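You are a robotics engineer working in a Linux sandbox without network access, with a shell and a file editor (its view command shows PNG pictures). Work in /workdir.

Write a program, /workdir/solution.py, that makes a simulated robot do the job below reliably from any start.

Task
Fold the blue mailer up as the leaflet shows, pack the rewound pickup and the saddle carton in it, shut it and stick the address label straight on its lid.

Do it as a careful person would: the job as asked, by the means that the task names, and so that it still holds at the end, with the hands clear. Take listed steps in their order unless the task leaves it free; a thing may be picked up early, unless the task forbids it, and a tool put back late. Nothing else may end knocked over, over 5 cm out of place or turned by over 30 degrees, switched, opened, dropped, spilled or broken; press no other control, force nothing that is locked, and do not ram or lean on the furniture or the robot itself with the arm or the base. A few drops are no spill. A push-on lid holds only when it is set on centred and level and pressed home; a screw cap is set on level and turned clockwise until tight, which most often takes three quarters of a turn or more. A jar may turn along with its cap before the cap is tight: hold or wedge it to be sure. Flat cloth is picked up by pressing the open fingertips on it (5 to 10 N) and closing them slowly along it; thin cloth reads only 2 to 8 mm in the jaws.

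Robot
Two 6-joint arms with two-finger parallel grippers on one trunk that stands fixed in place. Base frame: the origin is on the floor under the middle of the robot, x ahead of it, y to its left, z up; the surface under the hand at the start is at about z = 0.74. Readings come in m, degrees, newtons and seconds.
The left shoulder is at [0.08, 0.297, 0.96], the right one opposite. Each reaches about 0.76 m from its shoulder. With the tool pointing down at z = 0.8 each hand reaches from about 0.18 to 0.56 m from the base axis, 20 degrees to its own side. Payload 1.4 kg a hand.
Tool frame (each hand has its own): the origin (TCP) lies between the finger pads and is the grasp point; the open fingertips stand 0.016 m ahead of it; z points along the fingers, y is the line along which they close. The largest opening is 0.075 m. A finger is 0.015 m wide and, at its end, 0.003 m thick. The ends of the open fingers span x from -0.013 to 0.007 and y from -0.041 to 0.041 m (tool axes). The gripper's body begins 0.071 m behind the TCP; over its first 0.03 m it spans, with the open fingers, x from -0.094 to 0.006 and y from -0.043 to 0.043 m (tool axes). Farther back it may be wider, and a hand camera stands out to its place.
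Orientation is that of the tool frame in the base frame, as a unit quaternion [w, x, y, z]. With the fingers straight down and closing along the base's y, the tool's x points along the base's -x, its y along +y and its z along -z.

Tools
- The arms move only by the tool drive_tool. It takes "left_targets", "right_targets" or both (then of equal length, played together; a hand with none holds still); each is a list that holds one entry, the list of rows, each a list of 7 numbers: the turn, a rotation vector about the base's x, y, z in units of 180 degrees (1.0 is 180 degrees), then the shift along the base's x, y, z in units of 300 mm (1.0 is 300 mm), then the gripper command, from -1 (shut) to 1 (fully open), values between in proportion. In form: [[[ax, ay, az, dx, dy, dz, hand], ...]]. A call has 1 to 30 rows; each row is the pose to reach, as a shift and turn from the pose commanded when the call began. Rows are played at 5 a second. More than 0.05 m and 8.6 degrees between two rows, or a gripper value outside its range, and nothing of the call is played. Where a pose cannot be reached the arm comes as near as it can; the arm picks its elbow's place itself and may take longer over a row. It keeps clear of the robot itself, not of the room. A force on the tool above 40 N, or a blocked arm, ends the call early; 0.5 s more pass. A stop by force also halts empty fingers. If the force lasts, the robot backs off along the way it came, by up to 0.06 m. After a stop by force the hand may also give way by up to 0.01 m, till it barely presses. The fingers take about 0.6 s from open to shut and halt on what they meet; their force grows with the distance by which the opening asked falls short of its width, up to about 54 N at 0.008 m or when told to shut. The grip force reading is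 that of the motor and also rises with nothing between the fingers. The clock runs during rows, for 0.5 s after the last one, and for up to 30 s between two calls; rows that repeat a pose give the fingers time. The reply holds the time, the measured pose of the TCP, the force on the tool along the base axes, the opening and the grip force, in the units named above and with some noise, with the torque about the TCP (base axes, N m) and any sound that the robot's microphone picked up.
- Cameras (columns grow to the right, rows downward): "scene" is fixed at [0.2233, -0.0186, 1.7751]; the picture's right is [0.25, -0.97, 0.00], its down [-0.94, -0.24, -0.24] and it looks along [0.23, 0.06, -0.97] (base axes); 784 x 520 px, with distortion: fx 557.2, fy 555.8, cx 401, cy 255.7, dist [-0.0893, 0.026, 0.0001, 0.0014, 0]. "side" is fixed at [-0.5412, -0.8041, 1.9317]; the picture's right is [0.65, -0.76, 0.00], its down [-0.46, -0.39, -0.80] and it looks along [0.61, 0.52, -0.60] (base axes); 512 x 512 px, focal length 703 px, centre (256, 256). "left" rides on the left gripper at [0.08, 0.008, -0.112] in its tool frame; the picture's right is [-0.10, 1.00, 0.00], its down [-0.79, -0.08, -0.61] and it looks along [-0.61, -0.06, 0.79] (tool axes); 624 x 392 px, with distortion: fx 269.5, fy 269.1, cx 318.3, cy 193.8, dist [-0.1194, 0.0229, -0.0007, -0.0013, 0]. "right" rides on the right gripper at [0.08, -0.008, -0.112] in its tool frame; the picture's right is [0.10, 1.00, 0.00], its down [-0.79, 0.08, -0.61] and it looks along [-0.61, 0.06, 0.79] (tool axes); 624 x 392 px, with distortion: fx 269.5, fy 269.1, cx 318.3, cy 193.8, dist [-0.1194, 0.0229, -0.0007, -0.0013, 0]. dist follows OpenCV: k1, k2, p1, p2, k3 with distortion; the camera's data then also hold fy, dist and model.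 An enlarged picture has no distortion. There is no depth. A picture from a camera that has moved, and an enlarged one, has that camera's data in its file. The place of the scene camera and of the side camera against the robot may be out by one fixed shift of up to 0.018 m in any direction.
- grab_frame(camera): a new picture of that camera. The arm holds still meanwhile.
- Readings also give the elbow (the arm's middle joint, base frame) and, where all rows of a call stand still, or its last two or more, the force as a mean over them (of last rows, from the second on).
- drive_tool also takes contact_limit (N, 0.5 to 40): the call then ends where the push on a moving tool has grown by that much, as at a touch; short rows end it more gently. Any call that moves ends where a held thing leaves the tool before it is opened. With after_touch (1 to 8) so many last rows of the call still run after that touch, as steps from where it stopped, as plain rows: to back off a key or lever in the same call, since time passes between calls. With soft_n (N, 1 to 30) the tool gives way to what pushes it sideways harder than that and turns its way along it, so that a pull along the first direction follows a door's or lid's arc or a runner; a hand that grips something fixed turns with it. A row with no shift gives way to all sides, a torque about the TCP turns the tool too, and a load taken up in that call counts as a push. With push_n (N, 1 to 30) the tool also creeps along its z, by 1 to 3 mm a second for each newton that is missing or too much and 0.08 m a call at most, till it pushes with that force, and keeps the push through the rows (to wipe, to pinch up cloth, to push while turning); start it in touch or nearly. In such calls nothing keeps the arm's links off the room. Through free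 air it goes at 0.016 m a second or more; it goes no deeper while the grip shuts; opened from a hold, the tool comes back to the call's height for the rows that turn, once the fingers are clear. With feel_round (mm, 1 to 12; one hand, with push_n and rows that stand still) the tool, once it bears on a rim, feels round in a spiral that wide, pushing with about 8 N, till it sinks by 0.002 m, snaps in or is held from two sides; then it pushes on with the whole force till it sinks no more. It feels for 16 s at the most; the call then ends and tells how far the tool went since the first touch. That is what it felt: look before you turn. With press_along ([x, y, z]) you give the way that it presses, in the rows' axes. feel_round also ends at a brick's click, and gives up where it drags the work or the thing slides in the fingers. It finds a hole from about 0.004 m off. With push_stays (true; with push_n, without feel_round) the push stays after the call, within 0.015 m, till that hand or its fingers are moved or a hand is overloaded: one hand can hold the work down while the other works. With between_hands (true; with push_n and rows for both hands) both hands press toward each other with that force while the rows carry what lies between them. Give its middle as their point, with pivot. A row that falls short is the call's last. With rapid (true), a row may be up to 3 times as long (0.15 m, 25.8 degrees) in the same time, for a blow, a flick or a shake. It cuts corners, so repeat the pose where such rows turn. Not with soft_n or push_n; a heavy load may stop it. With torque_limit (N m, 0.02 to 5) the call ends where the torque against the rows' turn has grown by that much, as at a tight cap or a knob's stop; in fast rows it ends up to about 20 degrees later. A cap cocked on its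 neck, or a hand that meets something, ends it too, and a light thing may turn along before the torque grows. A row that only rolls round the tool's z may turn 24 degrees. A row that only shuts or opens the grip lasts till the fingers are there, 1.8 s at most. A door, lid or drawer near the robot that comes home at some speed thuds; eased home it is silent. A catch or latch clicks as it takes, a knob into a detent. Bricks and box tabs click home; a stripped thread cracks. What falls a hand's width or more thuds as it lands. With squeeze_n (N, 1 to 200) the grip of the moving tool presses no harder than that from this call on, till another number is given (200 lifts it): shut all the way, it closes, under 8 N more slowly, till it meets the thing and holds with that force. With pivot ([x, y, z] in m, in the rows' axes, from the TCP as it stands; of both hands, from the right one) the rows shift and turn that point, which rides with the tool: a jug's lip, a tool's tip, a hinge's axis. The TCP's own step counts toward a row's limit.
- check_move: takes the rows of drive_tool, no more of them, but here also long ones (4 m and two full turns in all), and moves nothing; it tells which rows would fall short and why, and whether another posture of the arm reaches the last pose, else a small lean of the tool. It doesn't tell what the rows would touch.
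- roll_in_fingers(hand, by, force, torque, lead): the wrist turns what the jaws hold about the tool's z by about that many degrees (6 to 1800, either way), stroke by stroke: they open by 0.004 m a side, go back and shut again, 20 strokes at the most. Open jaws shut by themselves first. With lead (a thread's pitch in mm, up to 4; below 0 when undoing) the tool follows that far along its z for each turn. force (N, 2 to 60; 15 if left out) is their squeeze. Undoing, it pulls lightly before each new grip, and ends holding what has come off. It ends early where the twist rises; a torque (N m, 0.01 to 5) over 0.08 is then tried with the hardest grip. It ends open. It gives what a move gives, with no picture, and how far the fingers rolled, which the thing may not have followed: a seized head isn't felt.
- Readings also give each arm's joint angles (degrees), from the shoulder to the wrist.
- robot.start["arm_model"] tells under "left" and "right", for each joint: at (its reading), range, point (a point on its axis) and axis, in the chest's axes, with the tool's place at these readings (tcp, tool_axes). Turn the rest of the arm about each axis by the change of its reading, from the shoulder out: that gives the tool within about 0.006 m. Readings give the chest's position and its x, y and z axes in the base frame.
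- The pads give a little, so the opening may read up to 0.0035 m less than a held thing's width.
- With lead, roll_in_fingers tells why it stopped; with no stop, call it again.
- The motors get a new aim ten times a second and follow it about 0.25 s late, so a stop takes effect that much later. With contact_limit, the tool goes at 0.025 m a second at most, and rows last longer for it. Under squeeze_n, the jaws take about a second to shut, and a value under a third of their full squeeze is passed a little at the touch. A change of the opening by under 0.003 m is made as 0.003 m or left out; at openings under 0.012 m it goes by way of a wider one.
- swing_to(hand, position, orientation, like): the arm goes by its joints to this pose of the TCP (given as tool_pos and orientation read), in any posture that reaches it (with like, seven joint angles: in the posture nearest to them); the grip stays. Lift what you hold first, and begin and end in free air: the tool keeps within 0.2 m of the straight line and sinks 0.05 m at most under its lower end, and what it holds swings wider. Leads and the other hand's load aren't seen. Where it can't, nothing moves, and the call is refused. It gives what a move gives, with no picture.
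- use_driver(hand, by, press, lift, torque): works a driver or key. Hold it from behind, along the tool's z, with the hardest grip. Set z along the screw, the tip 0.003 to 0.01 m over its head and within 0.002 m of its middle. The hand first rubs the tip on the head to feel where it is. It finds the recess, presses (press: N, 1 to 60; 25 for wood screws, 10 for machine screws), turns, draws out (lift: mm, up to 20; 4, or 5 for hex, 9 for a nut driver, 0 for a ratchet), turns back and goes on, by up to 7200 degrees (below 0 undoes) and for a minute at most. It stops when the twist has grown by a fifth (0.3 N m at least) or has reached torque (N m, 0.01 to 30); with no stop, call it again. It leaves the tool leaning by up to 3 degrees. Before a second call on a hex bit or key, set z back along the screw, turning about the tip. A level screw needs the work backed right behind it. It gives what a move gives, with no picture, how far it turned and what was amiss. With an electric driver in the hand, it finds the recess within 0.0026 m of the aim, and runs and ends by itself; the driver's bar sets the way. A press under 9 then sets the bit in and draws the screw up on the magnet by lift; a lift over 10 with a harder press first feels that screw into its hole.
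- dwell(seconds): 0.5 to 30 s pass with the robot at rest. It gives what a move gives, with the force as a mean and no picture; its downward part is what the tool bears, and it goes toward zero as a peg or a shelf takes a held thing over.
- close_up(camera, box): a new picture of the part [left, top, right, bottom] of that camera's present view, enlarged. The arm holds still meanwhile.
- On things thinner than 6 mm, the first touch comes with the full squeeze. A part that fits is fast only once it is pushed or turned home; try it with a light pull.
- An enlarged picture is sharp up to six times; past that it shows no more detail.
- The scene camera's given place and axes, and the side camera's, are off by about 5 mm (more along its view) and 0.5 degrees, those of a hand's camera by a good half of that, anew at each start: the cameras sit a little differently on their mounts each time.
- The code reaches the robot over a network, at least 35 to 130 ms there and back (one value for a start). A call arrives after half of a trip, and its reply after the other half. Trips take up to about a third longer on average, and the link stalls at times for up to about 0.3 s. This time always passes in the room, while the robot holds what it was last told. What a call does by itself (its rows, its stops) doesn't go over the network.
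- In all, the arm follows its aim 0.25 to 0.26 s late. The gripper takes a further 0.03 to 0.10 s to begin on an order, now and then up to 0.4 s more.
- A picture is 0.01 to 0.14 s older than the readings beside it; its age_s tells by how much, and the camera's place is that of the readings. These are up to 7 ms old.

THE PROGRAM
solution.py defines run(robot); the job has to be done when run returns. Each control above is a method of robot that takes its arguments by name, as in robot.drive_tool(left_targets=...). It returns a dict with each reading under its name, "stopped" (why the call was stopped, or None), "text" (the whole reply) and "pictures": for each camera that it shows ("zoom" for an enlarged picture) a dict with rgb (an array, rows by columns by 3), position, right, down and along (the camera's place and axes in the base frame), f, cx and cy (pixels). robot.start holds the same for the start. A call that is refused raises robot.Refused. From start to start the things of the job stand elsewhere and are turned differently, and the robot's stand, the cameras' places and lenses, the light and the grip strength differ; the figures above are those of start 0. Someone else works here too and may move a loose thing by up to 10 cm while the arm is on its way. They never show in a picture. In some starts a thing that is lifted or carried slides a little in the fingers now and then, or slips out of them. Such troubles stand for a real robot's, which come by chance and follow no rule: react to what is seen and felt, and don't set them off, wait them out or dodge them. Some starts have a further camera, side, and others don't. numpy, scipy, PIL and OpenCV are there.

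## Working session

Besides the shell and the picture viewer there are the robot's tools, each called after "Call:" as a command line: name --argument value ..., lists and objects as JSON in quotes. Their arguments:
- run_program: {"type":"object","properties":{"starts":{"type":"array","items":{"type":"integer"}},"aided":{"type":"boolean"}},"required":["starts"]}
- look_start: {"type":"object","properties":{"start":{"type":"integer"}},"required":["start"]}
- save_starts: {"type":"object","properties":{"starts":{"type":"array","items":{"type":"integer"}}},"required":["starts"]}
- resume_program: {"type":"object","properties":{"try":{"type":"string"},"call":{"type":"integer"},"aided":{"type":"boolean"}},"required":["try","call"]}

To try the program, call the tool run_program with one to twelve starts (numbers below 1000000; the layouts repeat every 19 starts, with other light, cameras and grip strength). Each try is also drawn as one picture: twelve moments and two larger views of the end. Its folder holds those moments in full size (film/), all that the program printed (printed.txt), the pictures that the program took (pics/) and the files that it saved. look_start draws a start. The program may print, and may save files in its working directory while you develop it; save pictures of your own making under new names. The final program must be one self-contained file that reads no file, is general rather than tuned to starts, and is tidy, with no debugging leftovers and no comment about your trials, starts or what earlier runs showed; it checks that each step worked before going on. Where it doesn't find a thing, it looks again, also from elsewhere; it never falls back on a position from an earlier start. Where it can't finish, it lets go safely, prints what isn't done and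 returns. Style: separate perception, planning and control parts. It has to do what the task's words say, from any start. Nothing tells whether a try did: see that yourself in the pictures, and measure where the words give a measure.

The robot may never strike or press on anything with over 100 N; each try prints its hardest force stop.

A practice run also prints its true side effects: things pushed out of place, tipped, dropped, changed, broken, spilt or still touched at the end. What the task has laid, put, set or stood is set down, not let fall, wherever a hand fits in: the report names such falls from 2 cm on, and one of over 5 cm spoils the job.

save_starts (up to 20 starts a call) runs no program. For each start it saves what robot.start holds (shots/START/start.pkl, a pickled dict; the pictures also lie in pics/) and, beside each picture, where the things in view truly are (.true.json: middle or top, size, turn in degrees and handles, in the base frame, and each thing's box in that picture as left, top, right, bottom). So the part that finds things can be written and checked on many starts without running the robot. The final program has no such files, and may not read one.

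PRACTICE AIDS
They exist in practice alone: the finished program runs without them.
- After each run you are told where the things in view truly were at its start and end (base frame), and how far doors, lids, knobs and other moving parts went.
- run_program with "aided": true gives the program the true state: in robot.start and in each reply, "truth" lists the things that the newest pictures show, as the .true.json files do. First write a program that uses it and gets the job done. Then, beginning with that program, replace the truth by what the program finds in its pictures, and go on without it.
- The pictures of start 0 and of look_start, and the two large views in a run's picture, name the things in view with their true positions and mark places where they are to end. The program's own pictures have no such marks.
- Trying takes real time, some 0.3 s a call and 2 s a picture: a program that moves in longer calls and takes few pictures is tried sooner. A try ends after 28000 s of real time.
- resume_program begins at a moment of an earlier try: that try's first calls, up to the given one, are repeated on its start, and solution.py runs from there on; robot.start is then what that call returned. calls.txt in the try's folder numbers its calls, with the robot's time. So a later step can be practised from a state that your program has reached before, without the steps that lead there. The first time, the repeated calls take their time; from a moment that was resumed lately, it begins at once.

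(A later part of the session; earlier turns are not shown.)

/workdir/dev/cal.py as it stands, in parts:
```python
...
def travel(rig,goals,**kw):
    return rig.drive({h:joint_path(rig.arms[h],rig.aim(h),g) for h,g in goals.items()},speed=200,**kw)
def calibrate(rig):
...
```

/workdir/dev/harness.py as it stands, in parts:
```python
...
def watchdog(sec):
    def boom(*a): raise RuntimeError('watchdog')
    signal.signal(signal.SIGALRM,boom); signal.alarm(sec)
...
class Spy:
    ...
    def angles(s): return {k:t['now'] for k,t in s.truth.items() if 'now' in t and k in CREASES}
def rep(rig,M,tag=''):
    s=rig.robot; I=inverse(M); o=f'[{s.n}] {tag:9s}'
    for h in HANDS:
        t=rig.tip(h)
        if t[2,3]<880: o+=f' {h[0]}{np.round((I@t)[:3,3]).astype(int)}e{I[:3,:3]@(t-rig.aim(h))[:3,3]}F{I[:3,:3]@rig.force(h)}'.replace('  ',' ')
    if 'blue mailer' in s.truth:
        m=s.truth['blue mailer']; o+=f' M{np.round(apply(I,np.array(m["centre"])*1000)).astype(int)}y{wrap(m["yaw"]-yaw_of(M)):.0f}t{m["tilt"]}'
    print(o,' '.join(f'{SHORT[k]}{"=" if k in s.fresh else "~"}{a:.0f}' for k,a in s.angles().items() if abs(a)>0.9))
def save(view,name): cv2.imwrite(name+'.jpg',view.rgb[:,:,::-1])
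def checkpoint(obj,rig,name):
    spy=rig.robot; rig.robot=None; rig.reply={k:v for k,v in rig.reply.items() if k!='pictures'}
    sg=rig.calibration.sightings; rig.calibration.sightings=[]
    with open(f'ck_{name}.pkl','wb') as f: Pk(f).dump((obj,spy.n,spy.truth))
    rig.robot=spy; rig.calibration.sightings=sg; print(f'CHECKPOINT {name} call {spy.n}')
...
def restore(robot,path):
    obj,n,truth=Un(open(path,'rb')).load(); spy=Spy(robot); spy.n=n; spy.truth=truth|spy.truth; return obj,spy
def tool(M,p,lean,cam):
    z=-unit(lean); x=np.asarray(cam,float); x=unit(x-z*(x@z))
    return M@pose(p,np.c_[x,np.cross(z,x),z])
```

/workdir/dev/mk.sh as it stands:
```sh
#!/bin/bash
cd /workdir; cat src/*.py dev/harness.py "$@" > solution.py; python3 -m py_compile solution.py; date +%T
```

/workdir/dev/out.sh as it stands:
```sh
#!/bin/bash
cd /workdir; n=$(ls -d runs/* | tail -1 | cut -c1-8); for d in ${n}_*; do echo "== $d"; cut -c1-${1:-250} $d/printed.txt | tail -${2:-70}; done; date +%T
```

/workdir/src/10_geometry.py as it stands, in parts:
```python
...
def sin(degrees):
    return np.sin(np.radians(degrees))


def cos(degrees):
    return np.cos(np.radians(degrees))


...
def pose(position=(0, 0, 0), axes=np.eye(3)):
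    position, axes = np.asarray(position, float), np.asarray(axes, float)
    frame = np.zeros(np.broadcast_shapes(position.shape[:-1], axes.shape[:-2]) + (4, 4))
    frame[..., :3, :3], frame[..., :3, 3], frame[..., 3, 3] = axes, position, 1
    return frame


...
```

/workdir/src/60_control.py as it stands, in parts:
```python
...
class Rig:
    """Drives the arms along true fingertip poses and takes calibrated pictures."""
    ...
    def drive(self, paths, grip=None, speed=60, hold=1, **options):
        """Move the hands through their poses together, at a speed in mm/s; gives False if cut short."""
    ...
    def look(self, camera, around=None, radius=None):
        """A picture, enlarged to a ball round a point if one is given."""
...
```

Call:
run_program --starts '[12]' --aided true

```text
start 12: the program ran to its end; ended at 148 s after 72 calls; force stops 0; side effects: ret box is still touched; picture: runs/009_start12/film.png
truly, at the start (base frame, m): blue mailer middle [0.347, -0.046, 0.741], turned -111.0 degrees; rewound pickup middle [0.39, 0.183, 0.748], turned 9.0 degrees; blue mailer inside top [0.35, -0.048, 0.743], turned -111.0 degrees; saddle carton middle [0.258, 0.172, 0.748], turned 164.0 degrees; address label middle [0.451, -0.28, 0.815], turned -110.0 degrees; blue mailer left front ear middle [0.309, 0.077, 0.742], turned to -0.0 degrees (shut 90.0, open 0.0); blue mailer left outer wall middle [0.387, 0.059, 0.741], turned to -0.0 degrees (shut 90.0, open 0.0); blue mailer left wall top middle [0.398, 0.089, 0.741], turned to 0.0 degrees (shut 90.0, open 0.0); blue mailer left inner wall middle [0.41, 0.118, 0.741], turned to 0.0 degrees (shut 90.0, open 0.0); blue mailer front wall middle [0.272, -0.018, 0.741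], turned to -0.0 degrees (shut 90.0, open 0.0); blue mailer right front ear middle [0.236, -0.114, 0.741], turned to -0.0 degrees (shut 90.0, open 0.0); blue mailer right outer wall middle [0.307, -0.152, 0.741], turned to 0.0 degrees (shut 90.0, open 0.0); blue mailer left back ear middle [0.457, 0.021, 0.741], turned to 0.0 degrees (shut 90.0, open 0.0); blue mailer right wall top middle [0.295, -0.182, 0.741], turned to 0.0 degrees (shut 90.0, open 0.0); blue mailer right inner wall middle [0.284, -0.211, 0.741], turned to 0.0 degrees (shut 90.0, open 0.0); blue mailer back wall middle [0.422, -0.075, 0.741], turned to -0.0 degrees (shut 90.0, open 0.0)
truly, at the end (base frame, m): blue mailer middle [0.347, -0.045, 0.741], turned -111.0 degrees; rewound pickup middle [0.39, 0.183, 0.748], turned 9.0 degrees; blue mailer inside top [0.351, -0.047, 0.743], turned -111.0 degrees; saddle carton middle [0.258, 0.172, 0.748], turned 164.0 degrees; address label middle [0.451, -0.28, 0.815], turned -110.0 degrees; blue mailer front wall middle [0.273, -0.016, 0.742], turned to 0.0 degrees (shut 90.0, open 0.0); blue mailer right outer wall middle [0.307, -0.15, 0.741], turned to 0.0 degrees (shut 90.0, open 0.0); blue mailer left front ear middle [0.311, 0.079, 0.742], turned to -0.0 degrees (shut 90.0, open 0.0); blue mailer right back ear middle [0.384, -0.169, 0.742], turned to 0.0 degrees (shut 90.0, open 0.0); blue mailer back wall middle [0.423, -0.075, 0.741], turned to 0.0 degrees (shut 90.0, open 0.0); blue mailer right wall top middle [0.295, -0.18, 0.742], turned to -0.0 degrees (shut 90.0, open 0.0); blue mailer right front ear middle [0.237, -0.112, 0.742], turned to 0.0 degrees (shut 90.0, open 0.0); blue mailer left outer wall middle [0.388, 0.06, 0.742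], turned to 0.0 degrees (shut 90.0, open 0.0); blue mailer right inner wall middle [0.283, -0.21, 0.742], turned to -0.0 degrees (shut 90.0, open 0.0); blue mailer right lid wing middle [0.463, -0.19, 0.741], turned to 0.0 degrees (shut 90.0, open 0.0); blue mailer left wall top middle [0.4, 0.09, 0.742], turned to -0.0 degrees (shut 90.0, open 0.0)
truly, parts that move: blue mailer left front ear turns from 90 (shut) to 0 (open) degrees: -0 at the start, -0 to -0 on the way, -0 at the end; blue mailer left outer wall turns from 90 (shut) to 0 (open) degrees: -0 at the start, -0 to -0 on the way, 0 at the end; blue mailer left wall top turns from 90 (shut) to 0 (open) degrees: 0 at the start, 0 to 0 on the way, -0 at the end; blue mailer left inner wall turns from 90 (shut) to 0 (open) degrees: 0 at the start, 0 to 0 on the way, 0 at the end; blue mailer front wall turns from 90 (shut) to 0 (open) degrees: -0 at the start, -0 to -0 on the way, 0 at the end; blue mailer right front ear turns from 90 (shut) to 0 (open) degrees: -0 at the start, -0 to -0 on the way, 0 at the end; blue mailer right outer wall turns from 90 (shut) to 0 (open) degrees: 0 at the start, 0 to 0 on the way, 0 at the end; blue mailer left back ear turns from 90 (shut) to 0 (open) degrees: 0 at the start, 0 to 0 on the way, 0 at the end
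-115  3]e[0.7 1.3 1.9]F[0.5 0.3 1. ] r[45 21 3]e[-0.1 0.7 10.4]F[ 1.5 -0.  5.7] M[-6 -5  1]y2t0 
[39] dn-2      l[ -44 -115  1]e[0.9 1.2 3.3]F[ 0.3 -0.5 3.1] r[45 21 3]e[-0.1 0.7 10.4]F[ 1.3 -0.2 5.7] M[-6 -5  1]y2t0 
[40] dn-4      l[ -44 -114  1]e[0.7 1.3 5.2]F[ 1. -0.7 4.4] r[45 21 3]e[-0.1 0.7 10.4]F[ 1.4 -0.3 5.5] M[-6 -5  1]y2t0 
[41] dn0       l[ -44 -114  1]e[0.7 1.3 1.3]F[0.4 1. 1.4] r[45 21 3]e[-0.1 0.7 10.4]F[ 1.9 -1.1 5.7] M[-6 -5  1]y2t0 
CHECKPOINT a call 41
[42] y-111     l[ -44 -114  1]e[ 0.4 -3.1 1.3]F[ 0.1 -2.1 1.6] r[45 21 3]e[-0.1 0.7 10.4]F[2.6 0.6 4.6] M[-6 -5  1]y2t0 
[43] y-107     l[ -45 -112  1]e[ 0.2 -5.4 1.5]F[ 0.5 -1.3 1.5] r[45 21 3]e[-0.2 0.7 10.4]F[1.6 0. 6.4] M[-6 -5  1]y2t0 
[44] y-104     l[ -45 -112  1]e[ 0.3 -8.  1.4]F[ 0.2 -3.6 2.8] r[45 21 3]e[-0.2 0.7 10.4]F[ 1.8 -0.9 6.2] M[-6 -5  1]y2t0 
[47] arc10     l[ -46 -107  5]e[-1.1 -5.9 -3.9]F[-0. -0.8 -1.4] r[45 21 3]e[-0.5 0.8 10.4]F[ 1.3 -0.1 6. ] M[-6 -5  1]y2t0 
[49] arc25     l[ -44 -100  18]e[ 0.5 -2.1 -3.2]F[ 0.1 0. -1.4] r[45 21 3]e[-0.5 0.8 10.4]F[1.9 0. 5.8] M[-6 -5  1]y2t0 
[51] arc45     l[-44 -89 34]e[ 0.4 -1.7 -2.3]F[-0.1 0.1 -1. ] r[45 21 3]e[-0.5 0.8 10.4]F[1. 0.4 6.4] M[-6 -5  1]y2t0 
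[53] push60    l[-44 -78 42]e[ 0.9 -0.2 0.8]F[-1.2 -1.  0.4] r[45 21 3]e[-0.5 0.8 10.4]F[ 2.1 -0.8 5.9] M[-6 -5  1]y2t0 
[55] back15    l[-44 -96 13]e[0.7 1.9 2.6]F[-0.4 0.9 1.5] r[44 21 3]e[-0.5 0.7 10.4]F[1.8 0.1 4.4] M[-6 -5  1]y2t0 
[57] push90    l[-46 -55 50]e[-1. -0.9 0.8]F[-0.3 -1.8 0.5] r[44 21 3]e[-0.6 0.7 10.4]F[ 2. -0.5 5.1] M[-6 -5  1]y2t0 
[59] back45    l[-46 -86 32]e[-1.2 1.2 -1.2]F[ 0.3 1.9 -0.8] r[44 21 3]e[-0.6 0.7 10.4]F[1.4 1. 5.7] M[-6 -5  1]y2t0 
[61] push120   l[-46 -29 45]e[-1.  0.5 0.9]F[-1.3 -3.5 0.6] r[44 21 3]e[-0.6 0.7 10.4]F[ 1.9 -0.6 4.5] M[-6 -5  1]y2t0 
[63] back75    l[-47 -66 44]e[-1.7 0.7 -3. ]F[ 1.3 3.7 -0.8] r[44 21 3]e[-0.6 0.7 9.9]F[ 1.8 -0.4 5.4] M[-6 -5  1]y2t0 
[65] push150   l[-46 -12 29]e[-0.7 -0.9 0.6]F[-0.6 -4.  0.8] r[44 21 3]e[-0.6 0.7 9.9]F[1.6 0. 5.5] M[-6 -5  1]y2t0 
[67] back105   l[-46 -42 47]e[-1.1 -0.1 -1.7]F[ 0.  2. -0.5] r[44 21 3]e[-0.6 0.7 9.9]F[1.3 0.7 5.8] M[-6 -5  1]y2t0 
[68] away      l[-44 -91 28]e[0.5 1.6 1.6]F[-0.  1.6 0.2] r[44 21 3]e[-0.6 0.7 9.9]F[ 1.9 -0.7 5.2] M[-6 -5  1]y2t0 
[70] wait      l[-44 -91 28]e[0.4 1.3 1.5]F[-0.2 0.2 0.1] r[44 21 3]e[-0.7 0.7 9.9]F[1.6 0.4 5.7] M[-6 -5  1]y2t0 
[72] wait      l[-45 -92 28]e[0. 0.4 1.1]F[0.3 0.8 0.2] r[44 21 3]e[-0.9 0.6 10. ]F[1.9 0.9 5.4] M[-6 -6  1]y2t0
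```

```bash
cd /workdir; dev/out.sh 260 60
```

```text
== runs/009_start12
skip
skip
skip
skip
cal 0.8702578544616699 [(236, 0.3), (117, 0.4), (134, 0.4), (130, 0.4), (102, 0.3), (150, 0.5), (102, 0.6), (135, 0.6), (141, 0.6), (151, 0.6), (140, 0.6), (122, 0.9), (121, 0.6)]
left [ 1.7 -1.5  0.9 -4.3  0.5  2.6] [-1.2  3.5 -7.3  0.1  0.2 -0.1] [ 0.   0.7 -0.1 -0.  -0.3 -0.   0.  -0.  -0.2 -0. ]
right [-2.2 -0.7  0.6 -0.  -1.4  0.6] [ 2.6  0.9 -9.3 -0.3  0.2  0.1] [-0.4 -0.1 -0.4 -0.1  0.2  0.5  0.   0.3 -0.2  0.1 -0.4 -0.1 -0.4 -0.1 -0.   1. ]
[-1.   0.6 17.7  0.   0.1  1.7] [349.7 -53.1] -112.61006489822984 truth [-5.5 -5.2] 1.610064898229835
[32] hover     l[ -45 -115  23]e[-0.5 0.6 2.7]F[-0.  0.6 0.6] r[45 23 22]e[0.4 2.6 1.8]F[0.1 0.7 1.5] M[-6 -5  1]y2t0 
[33] pin4      l[ -45 -115  23]e[-0.6 0.5 2.7]F[-0.5 -0.1 0.2] r[45 21 5]e[0.3 1.5 0.9]F[ 0.8 -0.5 0.9] M[-6 -5  1]y2t0 
[34] pin0      l[ -45 -115  23]e[-0.6 0.5 2.7]F[ 1.4 0.9 -0.1] r[45 21 4]e[-0.2 1.  3.9]F[0.2 2. 1.3] M[-6 -5  1]y2t0 
[35] pin-4     l[ -45 -115  23]e[-0.6 0.4 2.7]F[-0.5 -0.5 0.9] r[45 21 3]e[-0.  0.9 7.5]F[ 1.8 -0.3 5.2] M[-6 -5  1]y2t0 
[36] pin-7     l[ -45 -115  23]e[-0.6 0.4 2.6]F[-0.  0.6 0.2] r[45 21 3]e[ 0.  0.7 10.4]F[2.2 0.1 6.2] M[-6 -5  1]y2t0 
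[37] dn4       l[ -44 -115  7]e[0.6 0.9 2.6]F[-0.1 0.4 1.2] r[45 21 3]e[-0.1 0.7 10.4]F[1.1 0.1 5.9] M[-6 -5  1]y2t0 
[38] dn1       l[ -44 -115  3]e[0.7 1.3 1.9]F[0.5 0.3 1. ] r[45 21 3]e[-0.1 0.7 10.4]F[ 1.5 -0.  5.7] M[-6 -5  1]y2t0 
[39] dn-2      l[ -44 -115  1]e[0.9 1.2 3.3]F[ 0.3 -0.5 3.1] r[45 21 3]e[-0.1 0.7 10.4]F[ 1.3 -0.2 5.7] M[-6 -5  1]y2t0 
[40] dn-4      l[ -44 -114  1]e[0.7 1.3 5.2]F[ 1. -0.7 4.4] r[45 21 3]e[-0.1 0.7 10.4]F[ 1.4 -0.3 5.5] M[-6 -5  1]y2t0 
[41] dn0       l[ -44 -114  1]e[0.7 1.3 1.3]F[0.4 1. 1.4] r[45 21 3]e[-0.1 0.7 10.4]F[ 1.9 -1.1 5.7] M[-6 -5  1]y2t0 
CHECKPOINT a call 41
[42] y-111     l[ -44 -114  1]e[ 0.4 -3.1 1.3]F[ 0.1 -2.1 1.6] r[45 21 3]e[-0.1 0.7 10.4]F[2.6 0.6 4.6] M[-6 -5  1]y2t0 
[43] y-107     l[ -45 -112  1]e[ 0.2 -5.4 1.5]F[ 0.5 -1.3 1.5] r[45 21 3]e[-0.2 0.7 10.4]F[1.6 0. 6.4] M[-6 -5  1]y2t0 
[44] y-104     l[ -45 -112  1]e[ 0.3 -8.  1.4]F[ 0.2 -3.6 2.8] r[45 21 3]e[-0.2 0.7 10.4]F[ 1.8 -0.9 6.2] M[-6 -5  1]y2t0 
[47] arc10     l[ -46 -107  5]e[-1.1 -5.9 -3.9]F[-0. -0.8 -1.4] r[45 21 3]e[-0.5 0.8 10.4]F[ 1.3 -0.1 6. ] M[-6 -5  1]y2t0 
[49] arc25     l[ -44 -100  18]e[ 0.5 -2.1 -3.2]F[ 0.1 0. -1.4] r[45 21 3]e[-0.5 0.8 10.4]F[1.9 0. 5.8] M[-6 -5  1]y2t0 
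[51] arc45     l[-44 -89 34]e[ 0.4 -1.7 -2.3]F[-0.1 0.1 -1. ] r[45 21 3]e[-0.5 0.8 10.4]F[1. 0.4 6.4] M[-6 -5  1]y2t0 
[53] push60    l[-44 -78 42]e[ 0.9 -0.2 0.8]F[-1.2 -1.  0.4] r[45 21 3]e[-0.5 0.8 10.4]F[ 2.1 -0.8 5.9] M[-6 -5  1]y2t0 
[55] back15    l[-44 -96 13]e[0.7 1.9 2.6]F[-0.4 0.9 1.5] r[44 21 3]e[-0.5 0.7 10.4]F[1.8 0.1 4.4] M[-6 -5  1]y2t0 
[57] push90    l[-46 -55 50]e[-1. -0.9 0.8]F[-0.3 -1.8 0.5] r[44 21 3]e[-0.6 0.7 10.4]F[ 2. -0.5 5.1] M[-6 -5  1]y2t0 
[59] back45    l[-46 -86 32]e[-1.2 1.2 -1.2]F[ 0.3 1.9 -0.8] r[44 21 3]e[-0.6 0.7 10.4]F[1.4 1. 5.7] M[-6 -5  1]y2t0 
[61] push120   l[-46 -29 45]e[-1.  0.5 0.9]F[-1.3 -3.5 0.6] r[44 21 3]e[-0.6 0.7 10.4]F[ 1.9 -0.6 4.5] M[-6 -5  1]y2t0 
[63] back75    l[-47 -66 44]e[-1.7 0.7 -3. ]F[ 1.3 3.7 -0.8] r[44 21 3]e[-0.6 0.7 9.9]F[ 1.8 -0.4 5.4] M[-6 -5  1]y2t0 
[65] push150   l[-46 -12 29]e[-0.7 -0.9 0.6]F[-0.6 -4.  0.8] r[44 21 3]e[-0.6 0.7 9.9]F[1.6 0. 5.5] M[-6 -5  1]y2t0 
[67] back105   l[-46 -42 47]e[-1.1 -0.1 -1.7]F[ 0.  2. -0.5] r[44 21 3]e[-0.6 0.7 9.9]F[1.3 0.7 5.8] M[-6 -5  1]y2t0 
[68] away      l[-44 -91 28]e[0.5 1.6 1.6]F[-0.  1.6 0.2] r[44 21 3]e[-0.6 0.7 9.9]F[ 1.9 -0.7 5.2] M[-6 -5  1]y2t0 
[70] wait      l[-44 -91 28]e[0.4 1.3 1.5]F[-0.2 0.2 0.1] r[44 21 3]e[-0.7 0.7 9.9]F[1.6 0.4 5.7] M[-6 -5  1]y2t0 
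[72] wait      l[-45 -92 28]e[0. 0.4 1.1]F[0.3 0.8 0.2] r[44 21 3]e[-0.9 0.6 10. ]F[1.9 0.9 5.4] M[-6 -6  1]y2t0 
20:11:41
```

```bash
cd /workdir; cat > dev/e8.py <<'E'
def run(robot):
    watchdog(500)
    (rig,M),spy=restore(robot,'/workdir/runs/009_start12/ck_a.pkl'); rig.robot=spy; rig.reply=robot.start
    pin=lambda z: tool(M,[45,20,z],[0.4,0.25,1],[0,-1,0])
    rig.drive({'right':pin(-20)},speed=25); rep(rig,M,'pin'); rig.look('left')
    for lean,pre in ((15,8),(15,20),(30,8),(30,20),(6,22)):
        lf=lambda y,z: tool(M,[-45,y,z],[-0.0,-np.tan(np.radians(lean)),1],[-1,0,0])
        rig.drive({'left':[lf(-118,12)]},speed=60)
        rig.drive({'left':[lf(-118,0)]},speed=25); rep(rig,M,f'L{lean} {pre}')
        rig.drive({'left':lf(-112+pre,0)},speed=25); rep(rig,M,'pre')
        ar=lambda a: lf(-51.5-(60.5-pre)*cos(a),0+(60.5-pre)*sin(a)+pre*0.7*sin(a))
        for a in (4,8,16,25):
            rig.drive({'left':[ar(a)]},speed=15); rep(rig,M,f'arc{a}')
        save(rig.look('left'),f'h{lean}_{pre}')
        if spy.angles().get('front',0)>8: break
        rig.drive({'left':[lf(-125,25)]},speed=60)
    def face(a,r=48,o=3): return lf(-51.5-r*cos(a)-o*sin(a),1.3+r*sin(a)-o*cos(a))
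    lean=10
    cur=25
    for top in (60,90,120,150):
        rig.drive({'left':[face(a) for a in np.arange(cur,top+1,5)]},speed=40); save(rig.look('left'),f'hp{top}'); rep(rig,M,f'push{top}')
        cur=top-45
        rig.drive({'left':[face(a) for a in np.arange(top,cur-1,-5)]},speed=40); rep(rig,M,f'back{cur}')
    rig.drive({'left':[face(a) for a in np.arange(cur,30,-5)]},speed=40); rep(rig,M,'away')
    for s in (5,30):
        rig.reply=rig.robot.dwell(seconds=s); rep(rig,M,'wait')
E
dev/mk.sh dev/cal.py dev/e8.py
```

```text
20:12:30
```

Call:
resume_program --try "009_start12" --call 41 --aided true

```text
start 12: the program ran to its end; ended at 195 s after 62 calls; force stops 0; side effects: ret box is still touched; picture: runs/010_start12/film.png
truly, at the start (base frame, m): blue mailer middle [0.347, -0.046, 0.741], turned -111.0 degrees; rewound pickup middle [0.39, 0.183, 0.748], turned 9.0 degrees; blue mailer inside top [0.35, -0.048, 0.743], turned -111.0 degrees; saddle carton middle [0.258, 0.172, 0.748], turned 164.0 degrees; address label middle [0.451, -0.28, 0.815], turned -110.0 degrees; blue mailer left front ear middle [0.309, 0.077, 0.742], turned to -0.0 degrees (shut 90.0, open 0.0); blue mailer left outer wall middle [0.387, 0.059, 0.741], turned to -0.0 degrees (shut 90.0, open 0.0); blue mailer left wall top middle [0.398, 0.089, 0.741], turned to 0.0 degrees (shut 90.0, open 0.0); blue mailer left inner wall middle [0.41, 0.118, 0.741], turned to 0.0 degrees (shut 90.0, open 0.0); blue mailer front wall middle [0.272, -0.018, 0.741], turned to -0.0 degrees (shut 90.0, open 0.0); blue mailer right front ear middle [0.236, -0.114, 0.741], turned to -0.0 degrees (shut 90.0, open 0.0); blue mailer right outer wall middle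 [0.307, -0.152, 0.741], turned to 0.0 degrees (shut 90.0, open 0.0); blue mailer left back ear middle [0.457, 0.021, 0.741], turned to 0.0 degrees (shut 90.0, open 0.0); blue mailer right wall top middle [0.295, -0.182, 0.741], turned to 0.0 degrees (shut 90.0, open 0.0); blue mailer right inner wall middle [0.284, -0.211, 0.741], turned to 0.0 degrees (shut 90.0, open 0.0); blue mailer back wall middle [0.422, -0.075, 0.741], turned to -0.0 degrees (shut 90.0, open 0.0)
truly, at the end (base frame, m): blue mailer middle [0.349, -0.041, 0.741], turned -112.0 degrees; rewound pickup middle [0.39, 0.183, 0.748], turned 9.0 degrees; blue mailer inside top [0.353, -0.042, 0.743], turned -112.0 degrees; saddle carton middle [0.258, 0.172, 0.748], turned 164.0 degrees; address label middle [0.451, -0.28, 0.815], turned -110.0 degrees; blue mailer front wall middle [0.275, -0.011, 0.742], turned to 1.2 degrees (shut 90.0, open 0.0); blue mailer right outer wall middle [0.307, -0.145, 0.742], turned to 0.0 degrees (shut 90.0, open 0.0); blue mailer right back ear middle [0.384, -0.165, 0.742], turned to 0.0 degrees (shut 90.0, open 0.0); blue mailer back wall middle [0.424, -0.071, 0.741], turned to 0.0 degrees (shut 90.0, open 0.0); blue mailer left front ear middle [0.314, 0.084, 0.742], turned to -0.0 degrees (shut 90.0, open 0.0); blue mailer right wall top middle [0.295, -0.175, 0.742], turned to -0.0 degrees (shut 90.0, open 0.0); blue mailer right front ear middle [0.237, -0.106, 0.742], turned to 0.0 degrees (shut 90.0, open 0.0); blue mailer right inner wall middle [0.283, -0.205, 0.742], turned to -0.0 degrees (shut 90.0, open 0.0); blue mailer left outer wall middle [0.391, 0.064, 0.742], turned to 0.0 degrees (shut 90.0, open 0.0); blue mailer right lid wing middle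 [0.463, -0.187, 0.741], turned to 0.0 degrees (shut 90.0, open 0.0); blue mailer lid middle [0.497, -0.1, 0.742], turned to -0.0 degrees (shut 90.0, open 0.0)
truly, parts that move: blue mailer left front ear turns from 90 (shut) to 0 (open) degrees: -0 at the start, -0 to -0 on the way, -0 at the end; blue mailer left outer wall turns from 90 (shut) to 0 (open) degrees: -0 at the start, -0 to 0.1 on the way, 0 at the end; blue mailer left wall top turns from 90 (shut) to 0 (open) degrees: 0 at the start, 0 to 0 on the way, -0 at the end; blue mailer left inner wall turns from 90 (shut) to 0 (open) degrees: 0 at the start, 0 to 0 on the way, 0 at the end; blue mailer front wall turns from 90 (shut) to 0 (open) degrees: -0 at the start, -0 to 1.3 on the way, 1.2 at the end; blue mailer right front ear turns from 90 (shut) to 0 (open) degrees: -0 at the start, -0 to -0 on the way, 0 at the end; blue mailer right outer wall turns from 90 (shut) to 0 (open) degrees: 0 at the start, 0 to 0 on the way, 0 at the end; blue mailer left back ear turns from 90 (shut) to 0 (open) degrees: 0 at the start, 0 to 0 on the way, 0 at the end
7] arc25     l[-45 -95 20]e[-0.1 -6.5 -3.5]F[ 0.7 -0.1 -0.9] r[42 20 2]e[-3.2 0.5 22.5]F[ 4.2 0.2 11.4] M[-8 -6  1]y2t0 
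  !![79] None ["left hand out of reach, approached as far as the arm can: row 2 (row 2: the arm would meet the robot's body; short by 0.009 m and 0.0 degrees)"]
[81] L6 22     l[ -43 -123  3]e[ 2. -5.3 2.9]F[-0.2 -0.9 0.9] r[42 20 2]e[-3.3 0.5 22.5]F[ 5.8 -0.4 11. ] M[-9 -5  1]y2t0 
[82] pre       l[ -43 -108  2]e[ 2.2 -18.3  1.9]F[-0.2 -5.2 3.2] r[42 20 2]e[-3.4 0.5 22.5]F[ 3.5 -0.1 11.1] M[-9 -5  1]y2t0 
[83] arc4      l[ -44 -108  2]e[ 1.2 -17.9 -2. ]F[ 0.6 -2.7 1.4] r[41 21 2]e[-3.6 0.7 22.5]F[ 5.2 -0.1 10.4] M[-9 -5  1]y2t0 
[84] arc8      l[ -45 -107  3]e[ -0. -17.4 -4.8]F[ 0.5 -1. -0.9] r[41 21 2]e[-3.9 0.6 22.3]F[ 3.7 0.2 11. ] M[-10  -5   1]y1t0 
[85] arc16     l[-43 -98 12]e[ 2.3 -10.1 -2.7]F[-0.2 -0.2 -0.4] r[41 21 2]e[-3.9 0.6 22.3]F[ 4.7 1.4 11.3] M[-10  -5   1]y1t0 front=1
[86] arc25     l[-42 -96 20]e[ 2.9 -10.  -3.1]F[ 0.2 0.2 -1.2] r[41 21 2]e[-3.9 0.6 22.3]F[ 5.  0.1 11.3] M[-10  -5   1]y1t0 front=1
[90] push60    l[-42 -86 40]e[ 2.4 -7.6 -1.7]F[-0.7 -1.3 -1. ] r[41 20 2]e[-4.1 0.5 22.3]F[ 3.4 0.3 11. ] M[-10  -5   1]y1t0 front=1
[91] back15    l[ -42 -103  14]e[ 2.9 -4.4 3. ]F[-0.3 2.1 0.8] r[41 20 2]e[-4.1 0.5 22.3]F[ 4.  0.7 10.4] M[-10  -5   1]y1t0 front=1
[93] push90    l[-43 -60 51]e[ 1.4 -6.2 1.3]F[-0.1 -2.1 0. ] r[41 20 2]e[-4.2 0.5 22.3]F[ 3.3 0.4 11.3] M[-10  -5   1]y1t0 front=1
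[94] back45    l[-44 -93 33]e[ 0.9 -5.2 -0.2]F[ 0.6 1.7 -0.1] r[41 20 2]e[-4.2 0.5 22.3]F[ 3.9 -0.4 11. ] M[-10  -5   1]y1t0 front=1
[96] push120   l[-42 -36 46]e[ 2.5 -6.2 1.6]F[-0.4 -1.6 0.2] r[41 20 2]e[-4.3 0.5 22.3]F[ 3.6 0.5 11.4] M[-10  -5   1]y1t0 front=1
[97] back75    l[-45 -72 46]e[-0. -5.1 -0.5]F[ 0.9 2.4 -1.2] r[41 20 2]e[-4.3 0.5 22.3]F[ 3.5 0.5 11.8] M[-10  -5   1]y1t0 front=1
[99] push150   l[-44 -18 30]e[ 1. -7.2 2.5]F[-0.7 -1.8 -0.1] r[41 20 2]e[-4.4 0.5 22.3]F[ 3.9 -0.3 11.1] M[-10  -5   1]y1t0 front=1
[100] back105   l[-45 -46 47]e[-0.6 -4.5 -1.3]F[ 0.7 2.4 -0.1] r[41 20 2]e[-4.4 0.5 22.3]F[ 4.3 1. 11.2] M[-10  -5   1]y1t0 front=1
[101] away      l[-43 -97 28]e[ 1.8 -4.6 1.7]F[0.5 1.6 0.1] r[41 20 2]e[-4.5 0.4 22.1]F[ 4.  1.4 11.6] M[-10  -5   1]y1t0 front=1
[102] wait      l[-43 -97 28]e[ 1.8 -4.9 1.6]F[ 0.5 1. -0.2] r[40 20 2]e[-4.6 0.4 22.1]F[ 4.2 0. 10.6] M[-10  -5   1]y1t0 front=1
[103] wait      l[-43 -98 28]e[ 1.6 -5.5 1.4]F[-0.6 1.2 -0.1] r[40 20 2]e[-5.2 0.3 22.3]F[ 3.1 0.7 11.3] M[-11  -5   1]y1t0 front=1
```

```bash
cd /workdir; dev/out.sh 260 60 | head -32
```

```text
== runs/010_start12
[42] pin       l[ -44 -115  1]e[0.5 1.2 1.3]F[0.2 0.8 0.6] r[43 20 2]e[-1.6 0.4 22.4]F[ 6.3 -0.3 12.2] M[-6 -6  1]y2t0 
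[45] L15 8     l[ -45 -117  2]e[-0.3 1.  2.4]F[-1.1 -0.2 0.1] r[43 20 2]e[-1.7 0.3 22.4]F[ 5.2 0.5 11.6] M[-7 -6  1]y2t0 
[46] pre       l[ -45 -108  1]e[-0.7 -4.7 0.9]F[-0.7 -3.  2.4] r[43 20 2]e[-1.8 0.4 22.4]F[ 5.2 -0. 12. ] M[-7 -6  1]y2t0 
[47] arc4      l[ -47 -108  1]e[-2. -4.8 -2.8]F[ 0.2 -2.2 -1.3] r[43 20 2]e[-1.9 0.4 22.4]F[ 5.1 -0.7 12.2] M[-7 -6  1]y2t0 
[48] arc8      l[ -47 -107  5]e[-1.8 -3.2 -2.8]F[ 0.2 -0.7 -0.3] r[43 20 2]e[-1.9 0.4 22.4]F[ 4.9 -0.2 11.5] M[-7 -6  1]y2t0 
[49] arc16     l[ -45 -103  13]e[ 0.1 -1.7 -3.1]F[ 0.5 -0.6 -1.1] r[43 20 2]e[-2.  0.3 22.4]F[ 3.8 -0.9 11.9] M[-7 -6  1]y2t0 
[50] arc25     l[ -44 -101  22]e[ 0.6 -2.1 -2.6]F[-0.2 -0.5 -0.8] r[43 20 2]e[-2.  0.3 22.4]F[ 4.6 -0. 11. ] M[-7 -6  1]y2t0 
  !![52] None ["left hand out of reach, approached as far as the arm can: row 3 (row 3: the arm would meet the robot's body; short by 0.004 m and 0.0 degrees)"]
  !![54] None ["left hand out of reach, approached as far as the arm can: row 1 (row 1: the arm would meet the robot's body; short by 0.004 m and 0.0 degrees)"]
[54] L15 20    l[ -43 -115  18]e[0. 0. 0.]F[-1.4 1.4 1.7] r[43 21 2]e[-2.4 0.6 22.4]F[ 4. -0.3 11.9] M[-7 -6  1]y2t0 
[55] pre       l[ -46 -108  2]e[ -1.3 -15.7  2.5]F[ 0.4 -6.  8.1] r[43 21 2]e[-2.5 0.7 22.4]F[ 4.8 -0.5 12.5] M[-7 -6  1]y2t0 
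[56] arc4      l[ -46 -108  3]e[ -1.3 -15.8 -1.1]F[ 0.7 -4.5 5.2] r[43 21 2]e[-2.5 0.7 22.4]F[ 5.  0.4 11.4] M[-7 -6  1]y2t0 
[57] arc8      l[ -46 -108  3]e[ -1.3 -16.1 -4.7]F[ 0.7 -3.8 2.5] r[43 21 2]e[-2.5 0.7 22.4]F[ 5.2 -0.9 13.2] M[-7 -6  1]y2t0 
[58] arc16     l[ -47 -102  6]e[ -1.7 -12.2 -9.3]F[-0.3 -0.3 -0.1] r[42 21 2]e[-2.5 0.5 22.5]F[ 5.2 0.5 11.8] M[-7 -6  1]y2t0 
[59] arc25     l[-45 -99 14]e[ 0.1 -10.6 -9.1]F[ 1.5 -0.5 -0.7] r[42 21 2]e[-2.6 0.6 22.5]F[ 5. -0.5 12.1] M[-7 -6  1]y2t0 
  !![61] None ["left hand out of reach, approached as far as the arm can: row 4 (row 4: the arm would meet the robot's body; short by 0.009 m and 0.0 degrees)"]
  !![62] None ["left hand out of reach, approached as far as the arm can: row 1 (row 1: the arm would meet the robot's body; short by 0.003 m and 5.0 degrees)"]
  !![63] None ["left hand out of reach, approached as far as the arm can: row 1 (row 1: the arm would meet the robot's body; short by 0.003 m and 2.0 degrees)"]
[63] L30 8     l[ -47 -116  20]e[0. 0. 0.]F[0. 2.5 0.1] r[42 21 2]e[-2.7 0.6 22.4]F[ 4.4 0.7 10.5] M[-7 -6  1]y2t0 
  !![64] None ["left hand out of reach, approached as far as the arm can: row 1 (row 1: the arm would meet the robot's body; short by 0.004 m and 3.0 degrees)"]
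[64] pre       l[ -47 -116  20]e[0. 0. 0.]F[-0.4 2.8 -0.2] r[42 21 2]e[-2.7 0.6 22.4]F[ 4.2 0.2 11.6] M[-7 -6  1]y2t0 
  !![65] None ["left hand out of reach, approached as far as the arm can: row 2 (row 2: the arm would meet the robot's body; short by 0.005 m and 3.0 degrees)"]
[65] arc4      l[ -47 -116  20]e[0. 0. 0.]F[0.5 4. 0.4] r[42 21 2]e[-2.7 0.6 22.4]F[ 4.5 0.4 11.5] M[-7 -6  1]y2t0 
  !![66] None ["left hand out of reach, approached as far as the arm can: row 2 (row 2: the arm would meet the robot's body; short by 0.003 m and 3.0 degrees)"]
[66] arc8      l[ -47 -116  20]e[0. 0. 0.]F[ 0.2 2.7 -0.3] r[42 20 2]e[-2.8 0.5 22.4]F[ 4.4 -0.4 11.4] M[-7 -6  1]y2t0 
  !![67] None ["left hand out of reach, approached as far as the arm can: row 2 (row 2: the arm would meet the robot's body; short by 0.003 m and 3.0 degrees)"]
[67] arc16     l[ -47 -116  20]e[0. 0. 0.]F[-0.2 2.4 -0.6] r[42 20 2]e[-2.8 0.5 22.4]F[ 4.  0. 12.5] M[-8 -6  1]y2t0 
  !![68] None ["left hand out of reach, approached as far as the arm can: row 6 (row 6: the arm would meet the robot's body; short by 0.003 m and 3.0 degrees)"]
[68] arc25     l[ -47 -109  21]e[0. 0. 0.]F[-1.1 2.9 -0.1] r[42 20 2]e[-2.9 0.5 22.4]F[ 3.8 1.1 11. ] M[-8 -6  1]y2t0 
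  !![70] None ["left hand out of reach, approached as far as the arm can: row 1 (row 1: the arm would meet the robot's body; short by 0.008 m and 5.0 degrees)"]
  !![71] None ["left hand out of reach, approached as far as the arm can: row 1 (row 1: the arm would meet the robot's body; short by 0.008 m and 5.0 degrees)"]
```

```bash
cd /workdir; cat > dev/e9.py <<'E'
def run(robot):
    watchdog(600)
    rig=Rig(Spy(robot)); M=calibrate(rig); spy=rig.robot
    pin=lambda z: tool(M,[30,0,z],[0.25,0.0,1],[0,-1,0])
    def lf(x,z,lean,op,y=25):
        T=tool(M,[x,y,z],[-np.tan(np.radians(lean)),0,1],[0,-1,0])
        s=np.sign(T[:3,1]@M[:3,0]); return T@pose((0,s*op/2,0))
    travel(rig,{'left':lf(-212,120,10,30),'right':pin(150)},grip={'left':30,'right':0})
    rig.drive({'left':lf(-212,15,10,30),'right':pin(10)}); rig.drive({'right':pin(-15)},speed=25); rep(rig,M,'pin'); rig.look('left')
    checkpoint((rig,M),rig,'a')
    for lean,op,pre in ((10,40,10),(10,40,20),(30,30,10),(45,30,15),(3,70,15)):
        rig.drive({'left':[lf(-212,15,lean,op)]},speed=60,grip={'left':op})
        rig.drive({'left':[lf(-210,-1,lean,op)]},speed=25); rep(rig,M,f'L{lean} {pre}')
        rig.drive({'left':lf(-204+pre,0,lean,op)},speed=25); rep(rig,M,'pre')
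        for z in (3,6,10,15,22):
            rig.drive({'left':[lf(-204+pre+z*0.1,z,lean,op)]},speed=15); rep(rig,M,f'up{z}')
        save(rig.look('left'),f'h{lean}_{pre}')
        if max(spy.angles().values())>5: break
        rig.drive({'left':[lf(-215,25,lean,op)]},speed=60)
    checkpoint((rig,M),rig,'b')
E
dev/mk.sh dev/cal.py dev/e9.py
```

```text
20:15:03
```

Call:
run_program --starts '[10]' --aided true

```text
start 10: the program ran to its end; ended at 96 s after 53 calls; force stops 0; side effects: ret box is still touched; ret box left inner is still touched; picture: runs/011_start10/film.png
truly, at the start (base frame, m): blue mailer middle [0.341, -0.142, 0.741], turned -83.0 degrees; rewound pickup middle [0.349, 0.169, 0.748], turned 118.0 degrees; blue mailer inside top [0.345, -0.142, 0.743], turned -83.0 degrees; saddle carton middle [0.472, 0.221, 0.748], turned 7.0 degrees; address label middle [0.416, -0.404, 0.815], turned -108.0 degrees; blue mailer right wall top middle [0.358, -0.286, 0.741], turned to -0.0 degrees (shut 90.0, open 0.0); blue mailer right inner wall middle [0.362, -0.317, 0.741], turned to -0.0 degrees (shut 90.0, open 0.0); blue mailer right outer wall middle [0.355, -0.254, 0.741], turned to -0.0 degrees (shut 90.0, open 0.0); blue mailer right back ear middle [0.432, -0.234, 0.741], turned to 0.0 degrees (shut 90.0, open 0.0); blue mailer right front ear middle [0.275, -0.253, 0.741], turned to -0.0 degrees (shut 90.0, open 0.0); label feeder middle [0.457, -0.417, 0.777], turned -108.0 degrees; blue mailer left inner wall middle [0.32, 0.033, 0.741], turned to -0.0 degrees (shut 90.0, open 0.0); blue mailer left wall top middle [0.324, 0.002, 0.741], turned to -0.0 degrees (shut 90.0, open 0.0); blue mailer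 right lid wing middle [0.511, -0.216, 0.741], turned to 0.0 degrees (shut 90.0, open 0.0); blue mailer back wall middle [0.421, -0.133, 0.741], turned to -0.0 degrees (shut 90.0, open 0.0); blue mailer front wall middle [0.262, -0.152, 0.741], turned to 0.0 degrees (shut 90.0, open 0.0)
truly, at the end (base frame, m): blue mailer middle [0.341, -0.142, 0.741], turned -83.0 degrees; rewound pickup middle [0.349, 0.169, 0.748], turned 118.0 degrees; blue mailer inside top [0.345, -0.142, 0.743], turned -83.0 degrees; saddle carton middle [0.472, 0.221, 0.748], turned 7.0 degrees; address label middle [0.416, -0.404, 0.815], turned -108.0 degrees; blue mailer left inner wall middle [0.321, 0.032, 0.754], turned to 2.8 degrees (shut 90.0, open 0.0); blue mailer left wall top middle [0.324, 0.002, 0.748], turned to 3.2 degrees (shut 90.0, open 0.0); blue mailer right outer wall middle [0.355, -0.254, 0.741], turned to 0.0 degrees (shut 90.0, open 0.0); blue mailer left outer wall middle [0.328, -0.03, 0.744], turned to 5.4 degrees (shut 90.0, open 0.0); blue mailer back wall middle [0.421, -0.132, 0.741], turned to 0.0 degrees (shut 90.0, open 0.0); blue mailer front wall middle [0.262, -0.151, 0.741], turned to 0.0 degrees (shut 90.0, open 0.0); blue mailer left back ear middle [0.408, -0.031, 0.742], turned to 0.0 degrees (shut 90.0, open 0.0); blue mailer right back ear middle [0.432, -0.234, 0.741], turned to 0.0 degrees (shut 90.0, open 0.0); blue mailer right front ear middle [0.275, -0.253, 0.742], turned to 0.0 degrees (shut 90.0, open 0.0); blue mailer right wall top middle [0.358, -0.286, 0.742], turned to -0.0 degrees (shut 90.0, open 0.0); blue mailer left front ear middle [0.251, -0.05, 0.742], turned to 0.0 degrees (shut 90.0, open 0.0)
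truly, parts that move: blue mailer right wall top turns from 90 (shut) to 0 (open) degrees: -0 at the start, -0 to -0 on the way, -0 at the end; blue mailer right inner wall turns from 90 (shut) to 0 (open) degrees: -0 at the start, -0 to -0 on the way, -0 at the end; blue mailer right outer wall turns from 90 (shut) to 0 (open) degrees: -0 at the start, -0 to -0 on the way, 0 at the end; blue mailer right back ear turns from 90 (shut) to 0 (open) degrees: 0 at the start, 0 to 0 on the way, 0 at the end; blue mailer right front ear turns from 90 (shut) to 0 (open) degrees: -0 at the start, -0 to -0 on the way, 0 at the end; blue mailer left inner wall turns from 90 (shut) to 0 (open) degrees: -0 at the start, -0 to 2.8 on the way, 2.8 at the end; blue mailer left wall top turns from 90 (shut) to 0 (open) degrees: -0 at the start, -0 to 3.2 on the way, 3.2 at the end; blue mailer right lid wing turns from 90 (shut) to 0 (open) degrees: 0 at the start, 0 to 0 on the way, 0 at the end
skip
skip
skip
skip
cal 1.24302077293396 [(237, 0.3), (124, 0.4), (138, 0.4), (140, 0.5), (121, 0.5), (158, 0.7), (104, 0.6), (121, 0.6), (133, 0.9), (136, 0.6), (148, 0.7), (123, 0.9), (106, 0.9)]
left [ 0.  -1.4  2.   0.2  0.8  1.1] [-0.2  1.6  1.6 -0.  -0.1 -0. ] [ 0.3  0.3  0.1  0.   0.2  0.3  0.3  0.  -0.   0.1]
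right [-0.4 -0.7  0.8  0.9 -1.4  4.9] [-0.8 -1.9  0.3  0.2 -0.2 -0.1] [-0.2  0.1  6.6  0.3 -0.1  0.3  0.1  0.1 -0.3  0.1 -0.2  0.1 -0.1  0.1 -0.3  0.1 -0.2  0.1  0.   0.1 -0.2  0.1 -0.2  0.4]
[-9.1 -1.3  6.9 -0.  -0.3  0.2] [ 332.  -137.3] -83.26417427195403 truth [5.8 8.4] 0.26417427195403265
[33] pin       l[-196  26  19]e[0.9 0.9 1.7]F[ 1. -1.  0.8] r[30 0 1]e[-0.2 0.3 16.3]F[ 0.8 -3.3 10.9] M[6 8 1]y0t0 
CHECKPOINT a call 34
[36] L10 10    l[-192  25  3]e[-1.5 0.4 0.9]F[-1.1 -0.8 2.3] r[30 0 1]e[-0.3 0.3 16.3]F[ 2. -3.1 11.8] M[6 8 1]y0t0 
[37] pre       l[-181  25  4]e[-6.6 0.2 0.3]F[-3. -1.8 0.9] r[30 0 1]e[-0.3 0.3 16.3]F[ 2.3 -3.6 11.9] M[6 8 1]y0t0 
[38] up3       l[-181  25  5]e[-7.1 0.2 -1.5]F[-2.2 0.2 0.2] r[30 0 1]e[-0.4 0.3 16.4]F[ 1.6 -1.9 12.3] M[6 8 1]y0t0 
[39] up6       l[-181  25  5]e[-7.4 0.1 -4.4]F[-2.3 0.7 -0.7] r[30 0 1]e[-0.4 0.3 16.4]F[ 2.1 -3.4 12. ] M[6 8 1]y0t0 
[40] up10      l[-181  25  9]e[-7.8 0.1 -4.8]F[-0.7 0.9 -1.6] r[30 0 1]e[-0.4 0.3 16.4]F[ 1.5 -2.4 12.5] M[6 8 1]y0t0 lo=2
[41] up15      l[-176  25  14]e[-3.2 0.4 -4.4]F[-0.7 -0.5 -0.8] r[30 0 1]e[-0.5 0.3 16.4]F[ 2.7 -3. 11.2] M[6 8 1]y0t0 
[42] up22      l[-175  25  22]e[-2.8 0.2 -3.9]F[-1.1 -1. -2.8] r[30 0 1]e[-0.5 0.3 16.3]F[ 2.1 -2.8 11.6] M[6 8 1]y0t0 
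[46] L10 20    l[-190  27  4]e[0.8 2.1 1.9]F[-0.1 0.9 0.2] r[29 0 1]e[-0.5 0.3 16.3]F[ 2.1 -2.6 12. ] M[6 8 1]y0t0 
[47] pre       l[-180  26  3]e[-15.7  0.9 -0.8]F[-4.1 -0.1 1.2] r[29 0 1]e[-0.5 0.3 16.3]F[ 2. -3.4 11.5] M[6 8 1]y0t0 
[48] up3       l[-180  26  3]e[-16.  1.  -3.4]F[-5.4 -0.6 0.5] r[29 0 1]e[-0.5 0.3 16.3]F[ 2.2 -2.9 11.1] M[6 8 1]y0t0 
[49] up6       l[-180  26  3]e[-16.3  1.  -6.4]F[-2.7 1.5 -0.9] r[29 0 1]e[-0.5 0.3 16.3]F[ 3.1 -2.3 12.9] M[6 8 1]y0t0 
[50] up10      l[-180  26  5]e[-16.5  1.  -8.9]F[-3.3 1.2 -1.6] r[29 0 1]e[-0.5 0.3 16.3]F[ 2.3 -2.5 11.7] M[6 8 1]y0t0 lo=2
[51] up15      l[-180  26  10]e[-17.  1.  -8.6]F[-3.1 0.3 -1. ] r[29 0 1]e[-0.5 0.3 16.3]F[ 2.2 -2.5 11.8] M[6 8 1]y0t0 li=1 lt=1 lo=3
[52] up22      l[-179  26  18]e[-16.8  1.1 -7.6]F[-2.5 0.8 -0.9] r[29 0 1]e[-0.5 0.3 16.3]F[ 2.1 -2.7 11.7] M[6 8 1]y0t0 li=3 lt=3 lo=5
CHECKPOINT b call 53
```

```bash
cd /workdir; dev/out.sh 230 60 | head -20
```

```text
== runs/011_start10
skip
skip
skip
skip
cal 1.24302077293396 [(237, 0.3), (124, 0.4), (138, 0.4), (140, 0.5), (121, 0.5), (158, 0.7), (104, 0.6), (121, 0.6), (133, 0.9), (136, 0.6), (148, 0.7), (123, 0.9), (106, 0.9)]
left [ 0.  -1.4  2.   0.2  0.8  1.1] [-0.2  1.6  1.6 -0.  -0.1 -0. ] [ 0.3  0.3  0.1  0.   0.2  0.3  0.3  0.  -0.   0.1]
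right [-0.4 -0.7  0.8  0.9 -1.4  4.9] [-0.8 -1.9  0.3  0.2 -0.2 -0.1] [-0.2  0.1  6.6  0.3 -0.1  0.3  0.1  0.1 -0.3  0.1 -0.2  0.1 -0.1  0.1 -0.3  0.1 -0.2  0.1  0.   0.1 -0.2  0.1 -0.2  0.4]
[-9.1 -1.3  6.9 -0.  -0.3  0.2] [ 332.  -137.3] -83.26417427195403 truth [5.8 8.4] 0.26417427195403265
[33] pin       l[-196  26  19]e[0.9 0.9 1.7]F[ 1. -1.  0.8] r[30 0 1]e[-0.2 0.3 16.3]F[ 0.8 -3.3 10.9] M[6 8 1]y0t0 
CHECKPOINT a call 34
[36] L10 10    l[-192  25  3]e[-1.5 0.4 0.9]F[-1.1 -0.8 2.3] r[30 0 1]e[-0.3 0.3 16.3]F[ 2. -3.1 11.8] M[6 8 1]y0t0 
[37] pre       l[-181  25  4]e[-6.6 0.2 0.3]F[-3. -1.8 0.9] r[30 0 1]e[-0.3 0.3 16.3]F[ 2.3 -3.6 11.9] M[6 8 1]y0t0 
[38] up3       l[-181  25  5]e[-7.1 0.2 -1.5]F[-2.2 0.2 0.2] r[30 0 1]e[-0.4 0.3 16.4]F[ 1.6 -1.9 12.3] M[6 8 1]y0t0 
[39] up6       l[-181  25  5]e[-7.4 0.1 -4.4]F[-2.3 0.7 -0.7] r[30 0 1]e[-0.4 0.3 16.4]F[ 2.1 -3.4 12. ] M[6 8 1]y0t0 
[40] up10      l[-181  25  9]e[-7.8 0.1 -4.8]F[-0.7 0.9 -1.6] r[30 0 1]e[-0.4 0.3 16.4]F[ 1.5 -2.4 12.5] M[6 8 1]y0t0 lo=2
[41] up15      l[-176  25  14]e[-3.2 0.4 -4.4]F[-0.7 -0.5 -0.8] r[30 0 1]e[-0.5 0.3 16.4]F[ 2.7 -3. 11.2] M[6 8 1]y0t0 
[42] up22      l[-175  25  22]e[-2.8 0.2 -3.9]F[-1.1 -1. -2.8] r[30 0 1]e[-0.5 0.3 16.3]F[ 2.1 -2.8 11.6] M[6 8 1]y0t0 
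[46] L10 20    l[-190  27  4]e[0.8 2.1 1.9]F[-0.1 0.9 0.2] r[29 0 1]e[-0.5 0.3 16.3]F[ 2.1 -2.6 12. ] M[6 8 1]y0t0 
[47] pre       l[-180  26  3]e[-15.7  0.9 -0.8]F[-4.1 -0.1 1.2] r[29 0 1]e[-0.5 0.3 16.3]F[ 2. -3.4 11.5] M[6 8 1]y0t0 
```

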